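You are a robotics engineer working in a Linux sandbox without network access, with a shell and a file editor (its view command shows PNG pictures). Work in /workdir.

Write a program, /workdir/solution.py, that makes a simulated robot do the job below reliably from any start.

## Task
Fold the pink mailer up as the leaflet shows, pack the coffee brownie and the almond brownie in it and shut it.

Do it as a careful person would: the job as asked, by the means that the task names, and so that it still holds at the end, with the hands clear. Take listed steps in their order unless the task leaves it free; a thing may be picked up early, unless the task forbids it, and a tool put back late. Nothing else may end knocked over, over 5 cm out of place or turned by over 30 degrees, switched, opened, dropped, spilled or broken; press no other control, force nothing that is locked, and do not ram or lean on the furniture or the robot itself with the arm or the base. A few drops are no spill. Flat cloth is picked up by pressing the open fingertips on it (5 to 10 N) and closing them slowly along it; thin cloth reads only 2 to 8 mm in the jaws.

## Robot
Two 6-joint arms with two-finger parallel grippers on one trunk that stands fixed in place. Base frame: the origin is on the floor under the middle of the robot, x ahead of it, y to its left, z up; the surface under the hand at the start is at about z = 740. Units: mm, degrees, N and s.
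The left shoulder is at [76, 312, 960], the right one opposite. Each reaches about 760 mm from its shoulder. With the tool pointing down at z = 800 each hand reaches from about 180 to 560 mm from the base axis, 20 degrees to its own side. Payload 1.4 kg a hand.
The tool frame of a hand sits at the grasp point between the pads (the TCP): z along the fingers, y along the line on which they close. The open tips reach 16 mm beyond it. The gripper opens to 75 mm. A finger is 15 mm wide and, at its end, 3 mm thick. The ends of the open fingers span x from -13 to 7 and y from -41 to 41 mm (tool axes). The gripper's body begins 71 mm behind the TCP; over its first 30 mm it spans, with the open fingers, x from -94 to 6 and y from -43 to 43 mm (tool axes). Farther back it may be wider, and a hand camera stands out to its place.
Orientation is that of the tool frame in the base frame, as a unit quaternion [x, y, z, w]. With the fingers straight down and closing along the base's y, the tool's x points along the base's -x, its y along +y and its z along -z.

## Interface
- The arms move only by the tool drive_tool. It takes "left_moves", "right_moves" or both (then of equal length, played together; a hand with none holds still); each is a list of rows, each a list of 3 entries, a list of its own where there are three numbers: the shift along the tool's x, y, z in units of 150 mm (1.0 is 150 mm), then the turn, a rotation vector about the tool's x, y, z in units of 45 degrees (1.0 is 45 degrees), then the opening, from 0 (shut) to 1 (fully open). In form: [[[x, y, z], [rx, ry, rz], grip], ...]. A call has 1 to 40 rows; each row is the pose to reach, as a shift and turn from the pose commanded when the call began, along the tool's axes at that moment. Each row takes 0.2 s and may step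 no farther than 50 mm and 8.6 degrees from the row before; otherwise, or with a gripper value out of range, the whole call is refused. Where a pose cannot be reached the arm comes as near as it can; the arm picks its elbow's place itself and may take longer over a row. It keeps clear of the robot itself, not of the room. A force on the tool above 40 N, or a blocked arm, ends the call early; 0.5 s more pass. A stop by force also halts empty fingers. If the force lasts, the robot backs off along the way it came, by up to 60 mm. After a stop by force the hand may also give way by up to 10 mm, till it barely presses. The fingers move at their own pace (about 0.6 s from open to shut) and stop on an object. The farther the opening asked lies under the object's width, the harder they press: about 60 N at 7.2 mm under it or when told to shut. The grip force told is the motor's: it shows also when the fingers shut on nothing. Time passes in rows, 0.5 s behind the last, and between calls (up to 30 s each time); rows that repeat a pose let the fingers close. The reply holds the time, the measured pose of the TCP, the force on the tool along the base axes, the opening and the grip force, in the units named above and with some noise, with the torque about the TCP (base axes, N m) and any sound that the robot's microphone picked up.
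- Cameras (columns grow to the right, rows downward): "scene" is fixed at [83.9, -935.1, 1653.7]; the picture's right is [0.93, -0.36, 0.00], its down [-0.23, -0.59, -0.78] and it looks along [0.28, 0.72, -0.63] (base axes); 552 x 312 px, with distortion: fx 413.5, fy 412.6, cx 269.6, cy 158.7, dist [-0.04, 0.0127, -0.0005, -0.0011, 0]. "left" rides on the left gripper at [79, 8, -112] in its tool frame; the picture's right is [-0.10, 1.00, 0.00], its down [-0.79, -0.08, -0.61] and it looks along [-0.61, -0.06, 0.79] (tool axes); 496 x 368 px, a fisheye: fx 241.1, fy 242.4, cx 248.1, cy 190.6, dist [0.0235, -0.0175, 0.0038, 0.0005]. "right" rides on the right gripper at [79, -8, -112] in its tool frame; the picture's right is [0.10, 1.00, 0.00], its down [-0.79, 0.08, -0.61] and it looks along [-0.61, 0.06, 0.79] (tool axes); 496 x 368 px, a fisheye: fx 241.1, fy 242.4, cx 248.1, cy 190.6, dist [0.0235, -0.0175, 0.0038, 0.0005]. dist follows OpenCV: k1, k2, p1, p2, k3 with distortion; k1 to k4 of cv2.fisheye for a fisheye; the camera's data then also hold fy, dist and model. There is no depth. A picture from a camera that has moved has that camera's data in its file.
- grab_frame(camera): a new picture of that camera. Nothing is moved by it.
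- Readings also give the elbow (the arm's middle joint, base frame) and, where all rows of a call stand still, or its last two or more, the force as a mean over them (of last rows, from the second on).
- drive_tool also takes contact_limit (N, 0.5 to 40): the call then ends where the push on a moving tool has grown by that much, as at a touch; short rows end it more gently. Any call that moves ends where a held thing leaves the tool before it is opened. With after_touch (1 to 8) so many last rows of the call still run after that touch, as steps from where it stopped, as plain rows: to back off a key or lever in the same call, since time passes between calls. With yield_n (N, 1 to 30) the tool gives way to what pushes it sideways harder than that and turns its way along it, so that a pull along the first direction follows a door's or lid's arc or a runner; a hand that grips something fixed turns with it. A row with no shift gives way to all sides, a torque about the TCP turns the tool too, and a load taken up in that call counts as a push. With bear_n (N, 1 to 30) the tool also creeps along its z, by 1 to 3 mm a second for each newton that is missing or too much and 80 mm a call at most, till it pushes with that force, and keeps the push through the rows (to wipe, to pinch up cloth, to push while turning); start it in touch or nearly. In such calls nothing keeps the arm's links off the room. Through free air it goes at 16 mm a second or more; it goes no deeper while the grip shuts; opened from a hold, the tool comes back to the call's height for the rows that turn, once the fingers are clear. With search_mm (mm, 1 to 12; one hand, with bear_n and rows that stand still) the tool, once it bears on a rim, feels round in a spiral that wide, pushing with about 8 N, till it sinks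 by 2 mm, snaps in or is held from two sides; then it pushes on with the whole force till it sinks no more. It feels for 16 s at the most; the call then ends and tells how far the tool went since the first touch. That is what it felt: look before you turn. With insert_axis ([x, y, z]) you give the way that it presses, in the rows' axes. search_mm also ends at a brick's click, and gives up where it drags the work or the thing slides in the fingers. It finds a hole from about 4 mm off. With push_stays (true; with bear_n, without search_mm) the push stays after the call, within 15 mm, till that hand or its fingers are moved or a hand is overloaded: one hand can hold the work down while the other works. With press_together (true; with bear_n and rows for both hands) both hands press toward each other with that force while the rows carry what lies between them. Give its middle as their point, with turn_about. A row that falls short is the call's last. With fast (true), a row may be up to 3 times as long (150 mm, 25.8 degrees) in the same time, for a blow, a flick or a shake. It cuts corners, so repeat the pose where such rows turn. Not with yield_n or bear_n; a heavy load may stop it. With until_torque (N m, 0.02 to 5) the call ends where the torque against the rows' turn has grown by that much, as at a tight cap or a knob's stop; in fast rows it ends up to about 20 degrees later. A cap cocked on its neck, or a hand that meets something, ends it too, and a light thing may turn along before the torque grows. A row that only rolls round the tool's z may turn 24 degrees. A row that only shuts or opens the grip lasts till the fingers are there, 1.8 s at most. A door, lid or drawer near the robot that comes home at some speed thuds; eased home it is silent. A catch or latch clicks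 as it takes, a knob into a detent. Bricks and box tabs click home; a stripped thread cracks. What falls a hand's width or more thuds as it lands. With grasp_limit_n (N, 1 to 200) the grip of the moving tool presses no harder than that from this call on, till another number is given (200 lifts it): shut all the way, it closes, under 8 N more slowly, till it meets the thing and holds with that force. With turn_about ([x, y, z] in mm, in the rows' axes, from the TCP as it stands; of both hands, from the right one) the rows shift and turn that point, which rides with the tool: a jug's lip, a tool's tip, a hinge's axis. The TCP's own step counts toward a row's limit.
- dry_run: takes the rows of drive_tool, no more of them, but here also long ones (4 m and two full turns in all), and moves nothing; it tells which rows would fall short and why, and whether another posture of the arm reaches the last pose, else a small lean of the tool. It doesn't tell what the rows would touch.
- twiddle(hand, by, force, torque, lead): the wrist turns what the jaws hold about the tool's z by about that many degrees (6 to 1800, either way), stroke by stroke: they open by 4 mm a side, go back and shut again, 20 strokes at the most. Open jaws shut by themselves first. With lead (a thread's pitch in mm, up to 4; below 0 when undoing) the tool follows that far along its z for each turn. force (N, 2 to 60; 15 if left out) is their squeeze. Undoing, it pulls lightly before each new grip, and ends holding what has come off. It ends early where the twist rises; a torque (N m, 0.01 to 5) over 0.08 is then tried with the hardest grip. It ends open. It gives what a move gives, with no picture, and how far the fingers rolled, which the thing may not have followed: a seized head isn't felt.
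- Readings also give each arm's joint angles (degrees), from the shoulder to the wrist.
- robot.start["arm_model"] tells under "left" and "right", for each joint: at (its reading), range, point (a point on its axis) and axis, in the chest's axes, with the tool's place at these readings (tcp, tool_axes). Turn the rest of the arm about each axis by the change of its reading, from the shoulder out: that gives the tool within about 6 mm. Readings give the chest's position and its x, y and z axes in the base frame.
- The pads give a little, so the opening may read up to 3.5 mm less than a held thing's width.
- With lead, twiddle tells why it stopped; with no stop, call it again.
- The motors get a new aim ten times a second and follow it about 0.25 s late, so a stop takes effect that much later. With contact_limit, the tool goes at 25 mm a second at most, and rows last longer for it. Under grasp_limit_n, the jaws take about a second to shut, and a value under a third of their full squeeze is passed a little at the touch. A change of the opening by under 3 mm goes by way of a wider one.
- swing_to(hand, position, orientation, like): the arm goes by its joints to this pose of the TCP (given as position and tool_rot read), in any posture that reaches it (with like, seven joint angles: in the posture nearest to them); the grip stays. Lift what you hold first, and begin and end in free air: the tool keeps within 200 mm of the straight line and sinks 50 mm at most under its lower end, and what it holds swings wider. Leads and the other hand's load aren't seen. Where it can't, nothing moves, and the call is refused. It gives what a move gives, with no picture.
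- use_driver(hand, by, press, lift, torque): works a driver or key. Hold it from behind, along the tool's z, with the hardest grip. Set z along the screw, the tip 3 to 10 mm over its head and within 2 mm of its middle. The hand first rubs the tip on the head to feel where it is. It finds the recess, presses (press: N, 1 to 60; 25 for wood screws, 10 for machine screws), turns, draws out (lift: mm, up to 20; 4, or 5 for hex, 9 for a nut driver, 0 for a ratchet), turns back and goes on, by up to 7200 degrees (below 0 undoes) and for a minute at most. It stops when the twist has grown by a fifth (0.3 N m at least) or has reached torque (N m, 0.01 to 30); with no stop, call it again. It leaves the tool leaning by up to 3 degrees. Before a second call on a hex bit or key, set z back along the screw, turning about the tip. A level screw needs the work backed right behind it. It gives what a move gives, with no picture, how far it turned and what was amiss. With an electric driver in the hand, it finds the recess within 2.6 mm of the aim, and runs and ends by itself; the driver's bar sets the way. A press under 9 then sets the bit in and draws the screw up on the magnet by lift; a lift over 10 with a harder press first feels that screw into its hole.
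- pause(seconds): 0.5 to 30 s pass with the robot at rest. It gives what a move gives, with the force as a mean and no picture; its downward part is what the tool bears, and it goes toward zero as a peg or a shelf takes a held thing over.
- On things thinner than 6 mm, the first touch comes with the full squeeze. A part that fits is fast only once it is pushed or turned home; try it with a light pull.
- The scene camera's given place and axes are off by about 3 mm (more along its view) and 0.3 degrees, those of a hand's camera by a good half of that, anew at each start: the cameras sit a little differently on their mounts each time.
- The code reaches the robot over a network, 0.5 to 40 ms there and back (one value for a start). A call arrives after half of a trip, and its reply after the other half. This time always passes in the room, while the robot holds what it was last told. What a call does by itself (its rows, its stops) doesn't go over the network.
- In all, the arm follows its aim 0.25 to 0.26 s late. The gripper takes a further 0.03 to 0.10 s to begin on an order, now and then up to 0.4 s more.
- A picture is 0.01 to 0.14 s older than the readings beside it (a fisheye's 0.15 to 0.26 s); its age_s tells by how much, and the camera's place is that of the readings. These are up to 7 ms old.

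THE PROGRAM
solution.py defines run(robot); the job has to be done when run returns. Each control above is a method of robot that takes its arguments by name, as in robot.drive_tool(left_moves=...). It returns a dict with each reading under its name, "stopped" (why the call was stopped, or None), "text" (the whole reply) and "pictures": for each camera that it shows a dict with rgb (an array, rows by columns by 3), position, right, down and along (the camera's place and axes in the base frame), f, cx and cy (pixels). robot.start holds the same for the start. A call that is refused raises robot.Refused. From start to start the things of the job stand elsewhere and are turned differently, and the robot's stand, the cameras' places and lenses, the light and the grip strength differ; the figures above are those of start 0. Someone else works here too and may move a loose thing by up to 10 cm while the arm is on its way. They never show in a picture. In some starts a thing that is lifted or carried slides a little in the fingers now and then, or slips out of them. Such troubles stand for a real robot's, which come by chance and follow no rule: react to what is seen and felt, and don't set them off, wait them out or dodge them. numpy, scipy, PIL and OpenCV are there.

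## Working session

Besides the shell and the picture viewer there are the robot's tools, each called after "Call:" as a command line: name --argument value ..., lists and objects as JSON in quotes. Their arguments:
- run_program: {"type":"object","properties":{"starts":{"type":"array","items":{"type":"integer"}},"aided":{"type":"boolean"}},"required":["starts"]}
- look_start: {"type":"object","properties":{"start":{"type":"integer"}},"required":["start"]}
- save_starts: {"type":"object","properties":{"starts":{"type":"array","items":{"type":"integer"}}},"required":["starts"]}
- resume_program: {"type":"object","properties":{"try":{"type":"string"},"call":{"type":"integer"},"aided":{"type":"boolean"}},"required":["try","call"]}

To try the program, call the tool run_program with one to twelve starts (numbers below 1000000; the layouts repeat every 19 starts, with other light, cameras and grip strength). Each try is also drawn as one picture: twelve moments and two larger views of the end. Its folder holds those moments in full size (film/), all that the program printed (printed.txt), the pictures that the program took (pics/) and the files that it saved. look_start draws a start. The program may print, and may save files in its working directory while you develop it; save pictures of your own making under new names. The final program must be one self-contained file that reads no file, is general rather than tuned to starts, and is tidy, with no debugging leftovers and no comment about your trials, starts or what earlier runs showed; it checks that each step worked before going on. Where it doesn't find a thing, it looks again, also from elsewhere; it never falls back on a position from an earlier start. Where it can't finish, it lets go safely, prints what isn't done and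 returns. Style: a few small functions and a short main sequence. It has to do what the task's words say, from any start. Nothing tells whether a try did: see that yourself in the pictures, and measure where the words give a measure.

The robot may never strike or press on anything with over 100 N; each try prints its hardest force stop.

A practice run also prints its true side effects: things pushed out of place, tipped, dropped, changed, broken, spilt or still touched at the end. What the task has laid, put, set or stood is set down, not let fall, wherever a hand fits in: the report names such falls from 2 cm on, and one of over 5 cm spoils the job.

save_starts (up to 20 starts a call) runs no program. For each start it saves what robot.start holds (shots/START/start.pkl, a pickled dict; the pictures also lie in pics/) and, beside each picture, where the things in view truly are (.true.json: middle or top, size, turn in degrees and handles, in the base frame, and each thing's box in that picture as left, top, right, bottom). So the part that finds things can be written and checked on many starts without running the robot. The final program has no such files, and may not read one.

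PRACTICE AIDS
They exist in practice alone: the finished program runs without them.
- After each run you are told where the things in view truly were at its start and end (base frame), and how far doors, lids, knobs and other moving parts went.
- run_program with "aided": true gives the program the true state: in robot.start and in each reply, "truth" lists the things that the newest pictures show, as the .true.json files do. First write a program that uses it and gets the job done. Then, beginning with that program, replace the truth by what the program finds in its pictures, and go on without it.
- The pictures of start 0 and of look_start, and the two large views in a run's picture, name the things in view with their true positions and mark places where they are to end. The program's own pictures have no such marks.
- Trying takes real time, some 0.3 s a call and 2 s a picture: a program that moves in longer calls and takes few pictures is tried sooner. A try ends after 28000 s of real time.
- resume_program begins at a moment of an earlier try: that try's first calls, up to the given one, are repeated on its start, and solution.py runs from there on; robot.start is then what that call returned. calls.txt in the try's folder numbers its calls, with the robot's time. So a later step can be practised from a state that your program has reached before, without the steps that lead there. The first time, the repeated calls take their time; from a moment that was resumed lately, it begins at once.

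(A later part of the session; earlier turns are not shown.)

```bash
cd /workdir; ls dev; wc -l dev/*.py
```

```text
a_balls.py
a_err.py
a_fric.py
a_grip.py
a_ident.py
a_outl.py
a_views.py
bot0.py
cam.py
draw.py
dry.py
e1.py
e10.py
e11.py
e12.py
e13.py
e14.py
e15.py
e16.py
e17.py
e2.py
e3.py
e4.py
e5.py
e6.py
e7.py
e8.py
e9.py
e_ident.py
e_views.py
f.sh
geo.py
harness.py
kin.py
last.sh
loc.py
log.sh
mk.py
mont.py
old_p6.txt
old_p7.txt
old_seat.txt
outl0.py
p1_math.py
p2_arm.py
p3_cam.py
p4_model.py
p5_see.py
p6_moves.py
p7_fold.py
pics.py
rect0.py
sim.py
t_arm.py
util.py
    13 dev/a_balls.py
    24 dev/a_err.py
    34 dev/a_fric.py
    13 dev/a_grip.py
    11 dev/a_ident.py
    45 dev/a_outl.py
    26 dev/a_views.py
    26 dev/bot0.py
    38 dev/cam.py
    17 dev/draw.py
    42 dev/dry.py
    28 dev/e1.py
    19 dev/e10.py
    21 dev/e11.py
    18 dev/e12.py
    25 dev/e13.py
    21 dev/e14.py
    19 dev/e15.py
    13 dev/e16.py
     6 dev/e17.py
    27 dev/e2.py
    23 dev/e3.py
    21 dev/e4.py
    22 dev/e5.py
    30 dev/e6.py
    25 dev/e7.py
    37 dev/e8.py
    40 dev/e9.py
    39 dev/e_ident.py
    18 dev/e_views.py
    52 dev/geo.py
   100 dev/harness.py
    93 dev/kin.py
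    74 dev/loc.py
     8 dev/mk.py
    18 dev/mont.py
    33 dev/outl0.py
    92 dev/p1_math.py
   303 dev/p2_arm.py
    42 dev/p3_cam.py
    70 dev/p4_model.py
    52 dev/p5_see.py
    53 dev/p6_moves.py
   203 dev/p7_fold.py
    13 dev/pics.py
    11 dev/rect0.py
   168 dev/sim.py
    11 dev/t_arm.py
    17 dev/util.py
  2154 total
```

```bash
cd /workdir/dev; cat p1_math.py p2_arm.py
```

```text
"""Folds the mailer blank into a box, packs both brownies and shuts the lid. Units: mm, degrees, N."""
import cv2
import numpy as np
from scipy.spatial.transform import Rotation

X, Y, Z = np.eye(3)


class NotDone(Exception):
    """A step of the job could not be finished."""


# ---------------------------------------------------------------- poses

def unit(v):
    v = np.asarray(v, float)
    return v / np.linalg.norm(v)


def sin(degrees):
    return np.sin(np.radians(degrees))


def cos(degrees):
    return np.cos(np.radians(degrees))


def heading(v):
    return np.degrees(np.arctan2(v[1], v[0]))


def wrap(degrees):
    return (degrees + 180) % 360 - 180


def turn(vector):
    """The rotation matrix of a rotation vector."""
    return cv2.Rodrigues(np.radians(np.asarray(vector, float)))[0]


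def turn_of(R):
    return Rotation.from_matrix(R).as_rotvec(degrees=True)


def pose(p=(0, 0, 0), R=None):
    T = np.eye(4)
    T[:3, 3] = p
    if R is not None:
        T[:3, :3] = R
    return T


def nudge(x):
    return pose(x[:3], turn(x[3:6]))


def inv(T):
    return pose(-T[:3, :3].T @ T[:3, 3], T[:3, :3].T)


def apply(T, p):
    return np.asarray(p, float) @ T[:3, :3].T + T[:3, 3]


def hinge(point, vector):
    R = turn(vector)
    return pose(np.asarray(point, float) - R @ np.asarray(point, float), R)


def apart(A, B):
    """The shift and the turn that lead from pose A to pose B."""
    return np.r_[B[:3, 3] - A[:3, 3], turn_of(B[:3, :3] @ A[:3, :3].T)]


def between(A, B, share):
    d = share * apart(A, B)
    return pose(A[:3, 3] + d[:3], turn(d[3:]) @ A[:3, :3])


def facing(along, camera):
    """The tool's orientation with the fingers along one direction and the camera's side towards another."""
    z = unit(along)
    x = unit(np.asarray(camera, float) - z * np.dot(camera, z))
    return np.column_stack([x, np.cross(z, x), z])


def slopes(function, x, step=0.01):
    """A function's value and its derivatives."""
    value = function(x)
    return value, np.array([(function(x + step * e) - value) / step for e in np.eye(len(x))]).T


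# ---------------------------------------------------------------- arms

SHOULDER, UPPER, FORE, CRANK, WRIST = 20.0, 264.0, 252.25, 13.772, 73.8
WRIST_IN_TOOL = np.array([-44.0, 0.0, -166.55])
TIP = np.array([0.0, 0.0, 16.0])
LOW = np.array([-148, -88, 2, -88, 2, -118]) + 3.0
HIGH = np.array([173, 118, 175, 88, 178, 118]) - 3.0
FRICTION = np.array([0.25, 0.95, 0.75, 0.55, 0.55, 0.55])
STIFFNESS = np.array([80, 80, 80, 10, 10, 10]) * 1000 * np.pi / 180
ERROR_SPREAD = np.r_[[2.5] * 6, 15, 15, 5, 0.7, 0.7, 0.7, 1.2, 1.2, 1.2, 0.2, 0.2, 0.2, 0.3, 0.3, 0.3, [0.15] * 6]
HAND = np.array([(-44, 0, -135, 32), (-44, 0, -108, 32), (80, 0, -118, 19), (45, 0, -121, 9), (15, 0, -121, 9)]
                + [(x, y, -83, 17) for x in (-84, -60, -36, -10) for y in (-36, -12, 12, 36)], float)
FINGER = np.array([(1.5, 1, 14.5, 1.8), (-6, 1, 14.5, 1.8), (1, 2, 4, 2.5), (-15, 2, 4, 2.5), (0, 3.5, -9, 4), (-13, 3.5, -9, 4),
                   (-26, 3.5, -9, 4), (-3, 6.5, -24, 7), (-20, 6.5, -24, 7), (-36, 6.5, -24, 7), (-6, 11, -42, 11),
                   (-27, 11, -42, 11), (-48, 11, -42, 11), (-8, 17, -60, 13), (-34, 17, -60, 13), (-60, 15, -58, 13), (-86, 12, -62, 12)])
FLIP = np.diag([-1.0, 1.0, -1.0])
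ROBOT = pose([0, 0, 741.5], turn(Z * -90))


def loads(q):
    """The shares of their greatest weight that the three pitch joints bear."""
    hand = 1.7 * sin(q[1] + q[2] + q[3])
    fore = hand + 5.2 * sin(q[1] + q[2] - CRANK)
    return np.array([(fore + 8.5 * sin(q[1])) / 12, fore / 6, hand / 1.7])


class Arm:
    """One arm: its kinematics, the errors of its readings and what it was last told."""

    def __init__(self, start, name):
        self.name, self.side = name, 1 if name == "right" else -1
        chest = pose(start["chest position"], Rotation.from_matrix(np.array(start["chest axes"]).T).as_matrix())
        self.base = chest @ pose([60, -300 * self.side, 0])
        self.mirror = np.diag([1.0, self.side, 1.0, 1.0])
        self.error = np.zeros(len(ERROR_SPREAD))
        self.sights = []
        self.lead, self.drag, self.push, self.grip = np.zeros(6), np.zeros((2, 6)), np.zeros(3), 1.0
        self.command, self.point = None, TIP
        self.read(start)
        self.q = self.angles.copy()

    def read(self, reply):
        self.reading = pose(reply[self.name + "_position"], Rotation.from_quat(reply[self.name + "_tool_rot"]).as_matrix())
        self.angles = self.inverse(self.reading)
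        self.gap = reply[self.name + "_finger_gap"]
        self.force = np.array(reply[self.name + "_contact_force"])

    def rest(self):
        self.command, self.q, self.lead, self.push = self.reading, self.angles, np.zeros(6), np.zeros(3)

    def forward(self, q):
        pitch, fore = q[1] + q[2] + q[3] - 180, q[1] + q[2] - CRANK
        out = SHOULDER + UPPER * sin(q[1]) + FORE * sin(fore) - WRIST * sin(pitch)
        up = UPPER * cos(q[1]) + FORE * cos(fore) - WRIST * cos(pitch)
        R = turn(Z * q[0]) @ turn(Y * pitch) @ turn(X * (90 - q[4])) @ turn(Z * -q[5]) @ FLIP
        T = pose(np.array([out * cos(q[0]), out * sin(q[0]), up]) - R @ WRIST_IN_TOOL, R)
        return self.base @ self.mirror @ T @ self.mirror

    def inverse(self, T):
        """The joint angles for a pose as it is read; they may lie beyond the limits."""
        T = self.mirror @ inv(self.base) @ T @ self.mirror
        wrist = apply(T, WRIST_IN_TOOL)
        swing = heading(wrist)
        M = turn(Z * -swing) @ T[:3, :3] @ FLIP
        pitch, lean = np.degrees([np.arctan2(M[0, 2], M[2, 2]), np.arcsin(np.clip(-M[1, 2], -1, 1))])
        out = np.hypot(*wrist[:2]) - SHOULDER + WRIST * sin(pitch)
        up = wrist[2] + WRIST * cos(pitch)
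        bend = np.degrees(np.arccos(np.clip((out ** 2 + up ** 2 - UPPER ** 2 - FORE ** 2) / (2 * UPPER * FORE), -1, 1)))
        raised = heading([up, out]) - heading([UPPER + FORE * cos(bend), FORE * sin(bend)])
        elbow = bend + CRANK
        return np.array([swing, raised, elbow, pitch + 180 - raised - elbow, 90 - lean, -heading([M[1, 1], M[1, 0]])])

    def slack(self, q, lead, error):
        return error[:6] + np.r_[0, error[18:21] * loads(q), 0, 0] + error[21:27] * lead

    def truly(self, q, lead=None, error=None):
        """Where the tool really is when the joints read q."""
        error = self.error if error is None else error
        slack = self.slack(q, self.lead if lead is None else lead, error)
        return self.base @ nudge(error[6:12]) @ inv(self.base) @ self.forward(q + slack)

    def joints_for(self, T):
        """The readings at which the tool really is at this pose."""
        q = self.inverse(self.base @ inv(nudge(self.error[6:12])) @ inv(self.base) @ T)
        return q - self.slack(q, self.lead, self.error)

    def room(self, T):
        """By how many degrees the joints stay within their limits at this pose."""
        q = self.joints_for(T)
        return min((q - LOW).min(), (HIGH - q).min(), q[2] - CRANK - 8)

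    @property
    def aim(self):
        return self.truly(self.q)

    @property
    def place(self):
        return self.truly(self.angles)

    def balls(self, q, gap):
        """Spheres (x, y, z, radius) that cover the arm from the shoulder to the fingertips."""
        T = self.truly(q)
        shift = T @ inv(self.forward(q))
        pitch, fore = q[1] + q[2] + q[3], q[1] + q[2] - CRANK
        shoulder = np.array([SHOULDER, 0, 0])
        elbow = shoulder + UPPER * np.array([sin(q[1]), 0, cos(q[1])])
        knuckle = elbow + FORE * np.array([sin(fore), 0, cos(fore)])
        wrist = knuckle + WRIST * np.array([sin(pitch), 0, cos(pitch)])
        crook = elbow + 60 * np.array([-cos(q[1] + q[2]), 0, sin(q[1] + q[2])])
        links = np.vstack([np.linspace(shoulder, elbow, 7), np.linspace(crook, knuckle, 8),
                           wrist + np.outer([0, 45, 75], [-cos(pitch), 0, sin(pitch)])])
        links = apply(shift @ self.base @ self.mirror @ pose(R=turn(Z * q[0])), links)
        fingers = [FINGER[:, :3] * [1, s, 1] + [0, s * gap / 2, 0] for s in (1, -1)]
        return np.c_[np.vstack([links, apply(T, np.vstack([HAND[:, :3], *fingers]))]),
                     np.r_[[38] * 6, 48, 46, [32] * 6, 42, 36, 36, 34, HAND[:, 3], FINGER[:, 3], FINGER[:, 3]]]

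    def camera_pose(self, q, lead, mount, error):
        return self.truly(q, lead, error) @ mount @ nudge(error[12:18])

    def calibrate(self):
        """Fits the errors of the readings to the camera poses that were seen."""
        def misfit(x):
            rows = [weight @ apart(np.eye(4), inv(seen) @ self.camera_pose(q, lead, mount, x))
                    for q, lead, mount, seen, weight in self.sights]
            return np.concatenate(rows + [x / ERROR_SPREAD])

        for _ in range(3):
            value, J = slopes(misfit, self.error)
            self.error = self.error - np.linalg.lstsq(J, value, rcond=None)[0]

    def row(self, q, grip, push, point):
        """The next commanded pose: it leads the joints by their friction and by the force that is asked."""
        self.lead = np.clip(self.lead + (q - self.q) / 0.15, -1, 1)
        self.q, self.grip, self.push, self.point = q, grip, push, point
        told = q + self.lead * FRICTION * np.r_[1, 0.6 + 0.7 * loads(q)[0], 1, 1, 1, 1]
        told = told + (self.drag[0] * (1 - self.lead) + self.drag[1] * (1 + self.lead)) / 2
        if push.any():
            told = told + slopes(lambda a: apply(self.forward(a), point), q)[1].T @ push * 180 / np.pi / STIFFNESS
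        return self.forward(np.clip(told, LOW - 2, HIGH + 2))

    def learn(self, moved):
        """Takes what is left of a free move as friction, and leads each joint towards its aim again."""
        short = self.q - self.angles
        for j in np.flatnonzero((moved * self.lead > 0.1) | (short * self.lead > 0.1)):
            if abs(self.lead[j]) > 0.9:
                way = int(self.lead[j] > 0)
                self.drag[way, j] = np.clip(self.drag[way, j] + 0.8 * short[j], -1, 1)
        self.lead = np.where(abs(short) > 0.2, np.sign(short), self.lead)


def clearance(a, b):
    """The least distance between two sets of spheres."""
    return (np.linalg.norm(a[:, None, :3] - b[None, :, :3], axis=2) - a[:, None, 3] - b[None, :, 3]).min()


def spot(p, lean=(0, 0), camera=-90):
    """A fingertip's pose: its place, how far the hand leans towards x and y, and the heading of the camera's side."""
    along = -np.r_[np.tan(np.radians(lean)), 1]
    return pose(p, facing(along, [cos(camera), sin(camera), 0]))


class Path:
    """The rows of one arm, from where it was last sent.

    They are given as poses of a point of the tool in a frame whose x points to the arm's own side.
    """

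    def __init__(self, arm, frame=ROBOT, tip=TIP):
        self.arm, self.rows, self.q, self.grip = arm, [], arm.q, arm.grip
        self.frame, self.tool = frame @ np.diag([arm.side, 1, 1, 1]), pose(-np.asarray(tip, float)) @ arm.mirror
        self.T, self.push = self.local(arm.aim), arm.push @ self.frame[:3, :3]

    def local(self, T):
        return inv(self.frame) @ T @ inv(self.tool)

    def joints(self, T):
        return self.arm.joints_for(self.frame @ T @ self.tool)

    def add(self, q):
        self.q = np.clip(q, LOW, HIGH)
        self.rows.append((self.q, self.grip, self.frame[:3, :3] @ self.push, inv(self.tool)[:3, 3]))

    def to(self, goal=None, pace=30.0, push=None, rows=1):
        """A straight move, at so many mm a row, while the force at the point changes to the one given."""
        start, first = self.T, self.push
        goal = start if goal is None else goal
        push = first if push is None else np.asarray(push, float)
        d = apart(start, goal)
        n = int(np.ceil(max(rows, np.linalg.norm(d[:3]) / pace, np.linalg.norm(d[3:]) / min(6, pace / 2.5),
                            np.linalg.norm(push - first) / 3) - 1e-6))
        for i in range(1, n + 1):
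            self.push = first + (push - first) * i / n
            self.add(self.joints(between(start, goal, i / n)))
        self.T = goal
        return self

    def by(self, shift, **how):
        return self.to(pose(shift) @ self.T, **how)

    def swing(self, goal):
        """A move by the joints, which never sinks under its lower end."""
        first, last = self.q, np.clip(self.joints(goal), LOW, HIGH)
        trail = [self.arm.truly(first + (last - first) * s) for s in np.linspace(0, 1, 9)]
        steps = np.array([apart(a, b) for a, b in zip(trail, trail[1:])]).reshape(8, 2, 3)
        n = int(8 * (np.linalg.norm(steps, axis=2) / [34, 6]).max()) + 1
        for i in range(1, n + 1):
            T = self.local(self.arm.truly(first + (last - first) * i / n))
            T[2, 3] = max(T[2, 3], min(self.T[2, 3], goal[2, 3]))
            self.add(self.joints(T))
        self.T = goal
        return self

    def jaws(self, gap, rows=0):
        self.grip = float(np.clip(gap / 75, 0, 1))
        return self.wait(rows)

    def wait(self, rows):
        for _ in range(rows):
            self.add(self.q)
        return self


class Hands:
    """Both arms, and the calls that move them."""

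    def __init__(self, robot):
        self.robot = robot
        self.left, self.right = Arm(robot.start, "left"), Arm(robot.start, "right")
        self.both = (self.left, self.right)

    def path(self, arm, tip=TIP):
        return Path(arm, self.box, tip)

    def other(self, arm):
        return self.left if arm is self.right else self.right

    def heed(self, reply):
        self.reply = reply
        for arm in self.both:
            arm.read(reply)

    def anchor(self, arm):
        """Sends an arm to where it is, so that its commanded pose is known again."""
        arm.rest()
        self.heed(self.robot.swing_to(hand=arm.name, position=arm.command[:3, 3].tolist(),
                                      orientation=Rotation.from_matrix(arm.command[:3, :3]).as_quat().tolist()))

    def play(self, *paths, **options):
        """Runs the paths side by side; False where they were cut short."""
        count = max(len(path.rows) for path in paths)
        poses = {}
        for path in paths:
            if path.arm.command is None:
                self.anchor(path.arm)
            poses[path.arm] = [(path.arm.row(*row), row[1]) for row in path.wait(count - len(path.rows)).rows]
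        rows, last = [], {arm: arm.command for arm in poses}
        for i in range(count):
            steps = [apart(last[arm], poses[arm][i][0]).reshape(2, 3) for arm in poses]
            n = int((np.linalg.norm(steps, axis=2) / [47, 7]).max()) + 1
            rows += [{arm: (between(last[arm], poses[arm][i][0], k / n), poses[arm][i][1]) for arm in poses}
                     for k in range(1, n + 1)]
            last = {arm: poses[arm][i][0] for arm in poses}
        while rows:
            moves = {arm.name + "_moves": [] for arm in poses}
            while rows and all(len(m) < 40 and (not m or np.linalg.norm(m[-1][1]) < 2.3) for m in moves.values()):
                last = rows.pop(0)
                for arm, (T, grip) in last.items():
                    D = inv(arm.command) @ T
                    moves[arm.name + "_moves"].append([(D[:3, 3] / 150).tolist(), (turn_of(D[:3, :3]) / 45).tolist(), grip])
            for arm in poses:
                arm.command = last[arm][0]
            self.heed(self.robot.drive_tool(**moves, **options))
            if self.reply["stopped"]:
                for arm in self.both:
                    arm.rest()
                return False
            if "out of reach" in self.reply["text"]:
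                for arm in poses:
                    arm.command = None
                raise NotDone("an arm could not follow its path")
        return True

    def place(self, *paths, within=1.5):
        """Runs free moves and corrects their ends by the readings."""
        for _ in range(4):
            before = [path.arm.angles for path in paths]
            if not self.play(*[path.wait(2) for path in paths]):
                return False
            off = [path.arm for path in paths if np.linalg.norm(apart(path.arm.place, path.arm.aim)[:3]) > within]
            for path, angles in zip(paths, before):
                lead = path.arm.lead
                path.arm.learn(path.arm.angles - angles)
                if path.arm not in off:
                    path.arm.lead = lead
            if not off:
                break
            paths = [Path(arm) for arm in off]
        return True

    def look(self, name):
        return Camera(self.robot.grab_frame(camera=name)["pictures"][name])
```

```bash
cd /workdir/dev; cat p6_moves.py p7_fold.py
```

```text
# ---------------------------------------------------------------- moves

PAD, CORNER, SLOPE = np.array([(-2.0, 0, 16), (4, 0, 16), (-45, 0, -22)])
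ENDS = {"front": -1, "back": 1}


def leaning(p, lean, towards=0, roll=0):
    """A fingertip's pose: the hand leans towards a heading, and so does its camera unless the hand is rolled."""
    return pose(p, turn(Z * towards) @ turn(Y * lean) @ turn(Z * roll) @ np.diag([1.0, -1, -1]))


def hold(hands, arm, p, lean, towards, gap=45, force=18):
    """Presses the card down under both fingertips; the push stays."""
    down = leaning((*p, 1.5), lean, towards)
    above = pose(-down[:3, 2] * 40 + Z * 70) @ down
    hands.place(hands.path(arm, CORNER).jaws(gap).swing(above).to(pose(Z * 25) @ down).to(pose(Z * 8) @ down, pace=9))
    hands.play(hands.path(arm, CORNER).to(down, pace=1.5).to(push=-Z * force).wait(1))


def lift_off(hands, arm, up=90):
    return hands.path(arm, arm.point * [1, arm.side, 1]).to(push=[0, 0, 0]).by(Z * up)


class Span:
    """A pinch that lifts a flat flap: one fingertip stands in its crease, the other takes its edge, and the hand rolls."""

    def __init__(self, hands, arm, crease, inward, camera, width, lean=0):
        self.hands, self.arm, self.inward, self.width = hands, arm, inward, width
        self.start = spot((*crease, 0), lean * np.array([cos(camera), sin(camera)]), camera)
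        self.x = 4 if lean else -2

    def path(self, gap):
        return self.hands.path(self.arm, [self.x, np.sign(self.start[:3, 1] @ self.inward) * gap / 2, 16])

    def at(self, roll, inside, up):
        return pose(self.start[:3, 3] + self.inward * inside + Z * up, turn(np.cross(Z, self.inward) * roll) @ self.start[:3, :3])

    def lift(self, top):
        hands, width, inside = self.hands, self.width, (72 - self.width) / 2 - 1.5
        hands.place(self.path(72).jaws(72).swing(self.at(-2, inside, 76)).to(self.at(-2, inside, 6)))
        hands.play(self.path(72).to(self.at(-2, inside, 1), pace=1.2).to(push=-Z * 9).wait(1))
        hands.play(self.path(72).jaws(width + 1, 3).to(push=-Z * 18).jaws(width - 6, 4), grasp_limit_n=20)
        report(hands, 'squeezed')
        hands.play(self.path(width).to(self.at(top, -1.5, 1), pace=6).wait(1))
        report(hands, f'roll {top}', self.arm.name)

    def drop(self, roll, gap=72):
        hands = self.hands
        hands.play(self.path(self.width).to(self.at(roll, -1.5, 1), pace=6).wait(1))
        hands.play(self.path(gap).jaws(gap, 3))
        path = self.path(gap).to(push=[0, 0, 0])
        hands.play(path.by(-path.T[:3, 2] * 45, pace=12))
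        report(hands, 'opened', self.arm.name)
# ---------------------------------------------------------------- folding

def spring(angle, rest, stiffness):
    """The torque that a crease takes at this angle when it last came to rest at that one."""
    return stiffness * np.clip(angle - rest, 0, 0.44 * angle + 6)


def table(x, *rows):
    """Interpolates rows of numbers by their first column."""
    first, *others = np.transpose(rows)
    return [np.interp(x, first, column) for column in others]


def park(hands, *arms):
    hands.play(*[Path(arm).swing(leaning([300, 380, 170], 15)) for arm in arms])


def loosen_side(hands, arm):
    span = Span(hands, arm, (INNER, -5), -X, -90, 62, 15)
    span.lift(45)
    span.drop(22)


def loosen_back(hands, arm):
    span = Span(hands, arm, (118, 63), -Y, 0, 58)
    span.lift(58)
    span.drop(22, 64)


def loosen_front(hands, arm):
    span = Span(hands, arm, (60, -END), Y, 0, 60, 22)
    span.lift(41)
    span.drop(22)


def push_back(hands, arm, top, holder):
    """Sweeps the back wall up to this angle from the side."""
    def at(angle):
        r, u, lean = table(angle, (4, 80, 100, 60), (8, 75, 90, 62), (20, 68, 86, 70), (32, 60, 82, 75), (60, 50, 78, 76),
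                           (100, 52, 74, 72), (120, 54, 72, 60), (140, 54, 70, 52))
        return leaning([u, END + r * cos(angle), r * sin(angle)], lean, -5, -90)

    def add(path, angle, rest, more=0):
        force = more + (spring(angle, rest, 4.4) + 30 * cos(angle) * (angle > rest)) / 55
        path.to(at(angle), push=(Z * cos(angle) - Y * sin(angle)) * force, pace=8)

    rest = hands.angles["back"]
    first = max(4, rest - 16)
    entry = pose(X * 90) @ at(first)
    hands.place(hands.path(arm, CORNER).jaws(0).swing(pose([20, 0, 70]) @ entry).to(entry, pace=15))
    hold(hands, hands.other(arm), *holder)
    path = hands.path(arm, CORNER).to(at(first), pace=12)
    for angle in np.linspace(first, top, 12):
        add(path, angle, rest + 5)
    add(path, top, rest + 5, 5 * (top > 120))
    hands.play(path.wait(3))
    report(hands, 'back top', 'scene')
    path, rest = hands.path(arm, CORNER), 0.56 * top - 3
    for angle in np.linspace(top, rest - 18, 7):
        add(path, angle, rest)
    hands.play(path.to(push=[0, 0, 0]).by(X * 110, pace=15).by([20, 0, 70]))
    hands.play(lift_off(hands, hands.other(arm), 60))
    report(hands, 'back free', 'scene')


def start_back(hands, arm):
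    push_back(hands, arm, 88, ((15, -28), 25, -5, 52))


def finish_back(hands, arm):
    push_back(hands, arm, 140, ((0, -100), 35, -15, 30))


def drag(hands, goal, points):
    """Slides the mailer to this pose under two fingertips."""
    def at(arm, share, p):
        return leaning(apply(inv(hands.box) @ between(hands.box, goal, share), [*p, 1.5]) * [arm.side, 1, 1], 14, 0, -90)

    both = list(zip(hands.both, points))
    hands.place(*[hands.path(arm).jaws(0).swing(pose([20, 0, 90]) @ at(arm, 0, p)).to(pose(Z * 25) @ at(arm, 0, p))
                  .to(pose(Z * 8) @ at(arm, 0, p), pace=9) for arm, p in both], within=3)
    hands.play(*[hands.path(arm).to(at(arm, 0, p), pace=1.5).to(push=-Z * 6).wait(1) for arm, p in both])
    paths = [hands.path(arm) for arm in hands.both]
    n = int(max(np.linalg.norm(at(arm, 1, p) - at(arm, 0, p)) for arm, p in both) / 8) + 2
    for path, (arm, p) in zip(paths, both):
        for i in range(1, n + 1):
            step = (at(arm, i / n, p) - path.T)[:3, 3]
            path.to(at(arm, i / n, p), push=3 * step / (np.linalg.norm(step) + 0.5) - Z * 6)
    hands.play(*[path.wait(2) for path in paths])
    report(hands, 'dragged', 'scene')
    paths = [hands.path(arm) for arm in hands.both]
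    hands.play(*[path.by((path.T - path.local(path.arm.place))[:3, 3] * [1, 1, 0], pace=5).wait(2) for path in paths])
    report(hands, 'corrected', 'scene')
    paths = [hands.path(arm) for arm in hands.both]
    hands.play(*[path.to(path.local(path.arm.place), push=-Z * 6).to(push=[0, 0, 0]).by([20, 0, 90]) for path in paths])


def push_front(hands, arm):
    """Gets the near finger's pad under the front wall's edge and sweeps the wall up."""
    def at(angle):
        r, tilt, lean = table(angle, (0, 59, 22, 12), (16, 54, 25, 12), (30, 52, 27, 12), (50, 50, 26, 17), (70, 48, 18, 22),
                              (90, 48, 10, 27), (115, 49, 8, 32), (140, 50, 8, 32))
        return spot([68, -END - r * cos(angle), r * sin(angle)], (lean, -tilt), 0)

    def add(path, angle, rest, more=0):
        path.to(at(angle), push=(Z * cos(angle) + Y * sin(angle)) * (more + spring(angle, rest, 4.4) / 55), pace=8)

    tip, entry = [4, 20, 16], pose(-Y * 16) @ at(4)
    hands.place(hands.path(arm, tip).jaws(40).swing(pose([0, 30, 100]) @ entry).to(pose(Z * 40) @ entry).to(entry, pace=12))
    hold(hands, hands.other(arm), (12, 28), 40, 0, 24)
    path = hands.path(arm, tip)
    for angle in np.linspace(4, 140, 12):
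        add(path, angle, hands.angles["front"], *table(angle, (4, 0), (16, 1.3), (45, 1.8), (70, 0.6), (90, 0)))
    add(path, 140, hands.angles["front"], 5)
    hands.play(path.wait(3))
    report(hands, 'front top', 'scene')
    path = hands.path(arm, tip)
    for angle in np.linspace(140, 66, 6):
        add(path, angle, 76)
    hands.play(path.by(Z * 40, pace=15).by([60, 0, 50]))
    hands.play(lift_off(hands, hands.other(arm), 80))
    report(hands, 'front free', 'scene')


def fold_ear(hands, arm, wall):
    """Bends the ear of the front or back wall well past square."""
    end, ear = 1 if wall == "back" else -1, (wall + " ear", 1)

    def add(path, angle, rest):
        panel = folded(ear, {wall: hands.angles[wall], ear: angle})
        yaw, = table(angle, (0, -35), (60, -5), (160, 0)) if end < 0 else table(angle, (30, -3), (90, -40), (160, -68))
        return path.to(leaning(np.maximum(apply(panel, [EAR + 44, end * (END + 20), -5]), [0, -200, 8]), 42, yaw, -90),
                       push=panel[:3, 2] * spring(angle, rest, 1.44) / 46, pace=10)

    first = add(hands.path(arm), -32, 0).T
    hands.place(hands.path(arm).jaws(0).swing(pose([70, 0, 60]) @ first).to(pose([45, 0, 10]) @ first), within=3)
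    path = hands.path(arm).to(first, pace=12)
    for angle in range(-20, 161, 20):
        add(path, angle, 0)
    hands.play(path.wait(2))
    report(hands, wall + ' ear top', 'scene')
    path = hands.path(arm)
    for angle in range(140, 59, -20):
        add(path, angle, 82)
    hands.play(path.by([60, 0, 30], pace=20))
    report(hands, wall + ' ear free', 'scene')


def fold_ears(hands, arm):
    hold(hands, hands.other(arm), (140, -12), 15, 0, 55)
    fold_ear(hands, arm, "back")
    fold_ear(hands, arm, "front")
    hands.play(lift_off(hands, hands.other(arm), 90))


def sideways(p, lean):
    """A pose with the jaws closing across a side wall, pitched away from the lid."""
    return pose(p, turn(Y * lean) @ turn(X * 20) @ leaning(p, 0, -90)[:3, :3])


def press_ears(hands, arm):
    """Pulls the front and back walls upright: the fingers' slopes bear on this side's ears and close."""
    def at(z):
        return leaning([u, 0, z], 42, 0, 180)

    u = np.mean([apply(folded((wall + " ear", arm.side), hands.angles), [arm.side * 136, end * 112, 0])[0] for wall, end in ENDS.items()]) * arm.side
    path = hands.path(arm, SLOPE).jaws(75).swing(pose([60, -20, 50]) @ at(70))
    for top, force, last in ((70, 9, 30), (67, 18, LAST)):
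        hands.place(path.to(at(top + 12), push=[0, 0, 0], pace=15).wait(1), within=2.5)
        path = hands.path(arm, SLOPE).jaws(75, 2).to(at(top), pace=3).to(push=-Z * 6).wait(1)
        for gap, z, push in np.linspace((75, top, 6), (last, 60, force), 11):
            path.jaws(gap).to(at(z), push=-Z * push)
        hands.play(path.wait(1), grasp_limit_n=20)
        report(hands, 'ears pressed', 'scene')
        path = hands.path(arm, SLOPE)


def roll_side(hands, arm):
    """Scoops a side's outer wall up with the lower finger and rolls its inner wall over with the upper one."""
    def at(u, z, lean):
        return sideways([u, -8, z], lean)

    def go(*keys, **how):
        for gap, u, z, lean, inward, down in keys:
            path = hands.path(arm, [-2, -gap / 2, 16]).jaws(gap).to(at(u, z, lean), push=[-inward, 0, -down], pace=10)
            hands.play(path.wait(1), **how)
            if gap or u < 110: report(hands, f'{gap} {u} {z} {lean}', 'scene')

    hands.place(hands.path(arm, PAD).jaws(0).swing(at(270, 80, 60)).to(at(255, 30, 60)), within=3)
    hands.place(hands.path(arm, PAD).to(at(245, 6, 60), pace=6))
    go((0, 215, 6, 60, 0, 0), (0, 190, 28, 68, .3, -.7), (0, 160, 40, 72, .6, -.8), (0, 135, 44, 75, 1.2, -.7), (0, 115, 46, 75, 2, -.4), (0, 102, 46, 75, 2.6, 0))
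    go((32, 102, 48, 72, 2.6, 0), (32, 101, 50, 55, 2.4, 1), (32, 101, 51, 35, 2, 3), (32, 101, 50, 18, 1.5, 4.5), (32, 101, 46, 0, 1, 5))
    checkpoint(hands, 'rolled' + arm.name)
    go((24, 101, 40, 0, 1, 5), (18, 101, 34, 0, 1, 4), (12, 101, 28, 0, 0, 4), grasp_limit_n=12)
    go((0, 97, 24, 0, 0, 6), grasp_limit_n=12)
    go((0, 97, 24, 0, 0, 14), grasp_limit_n=40)


def let_go(hands, *arms):
    hands.play(*[hands.path(arm, PAD).to(push=[0, 0, 0]).wait(1).jaws(36, 3) for arm in arms])
    hands.play(*[lift_off(hands, arm, 90) for arm in arms])
    report(hands, 'free', 'scene')
LAST=22
```

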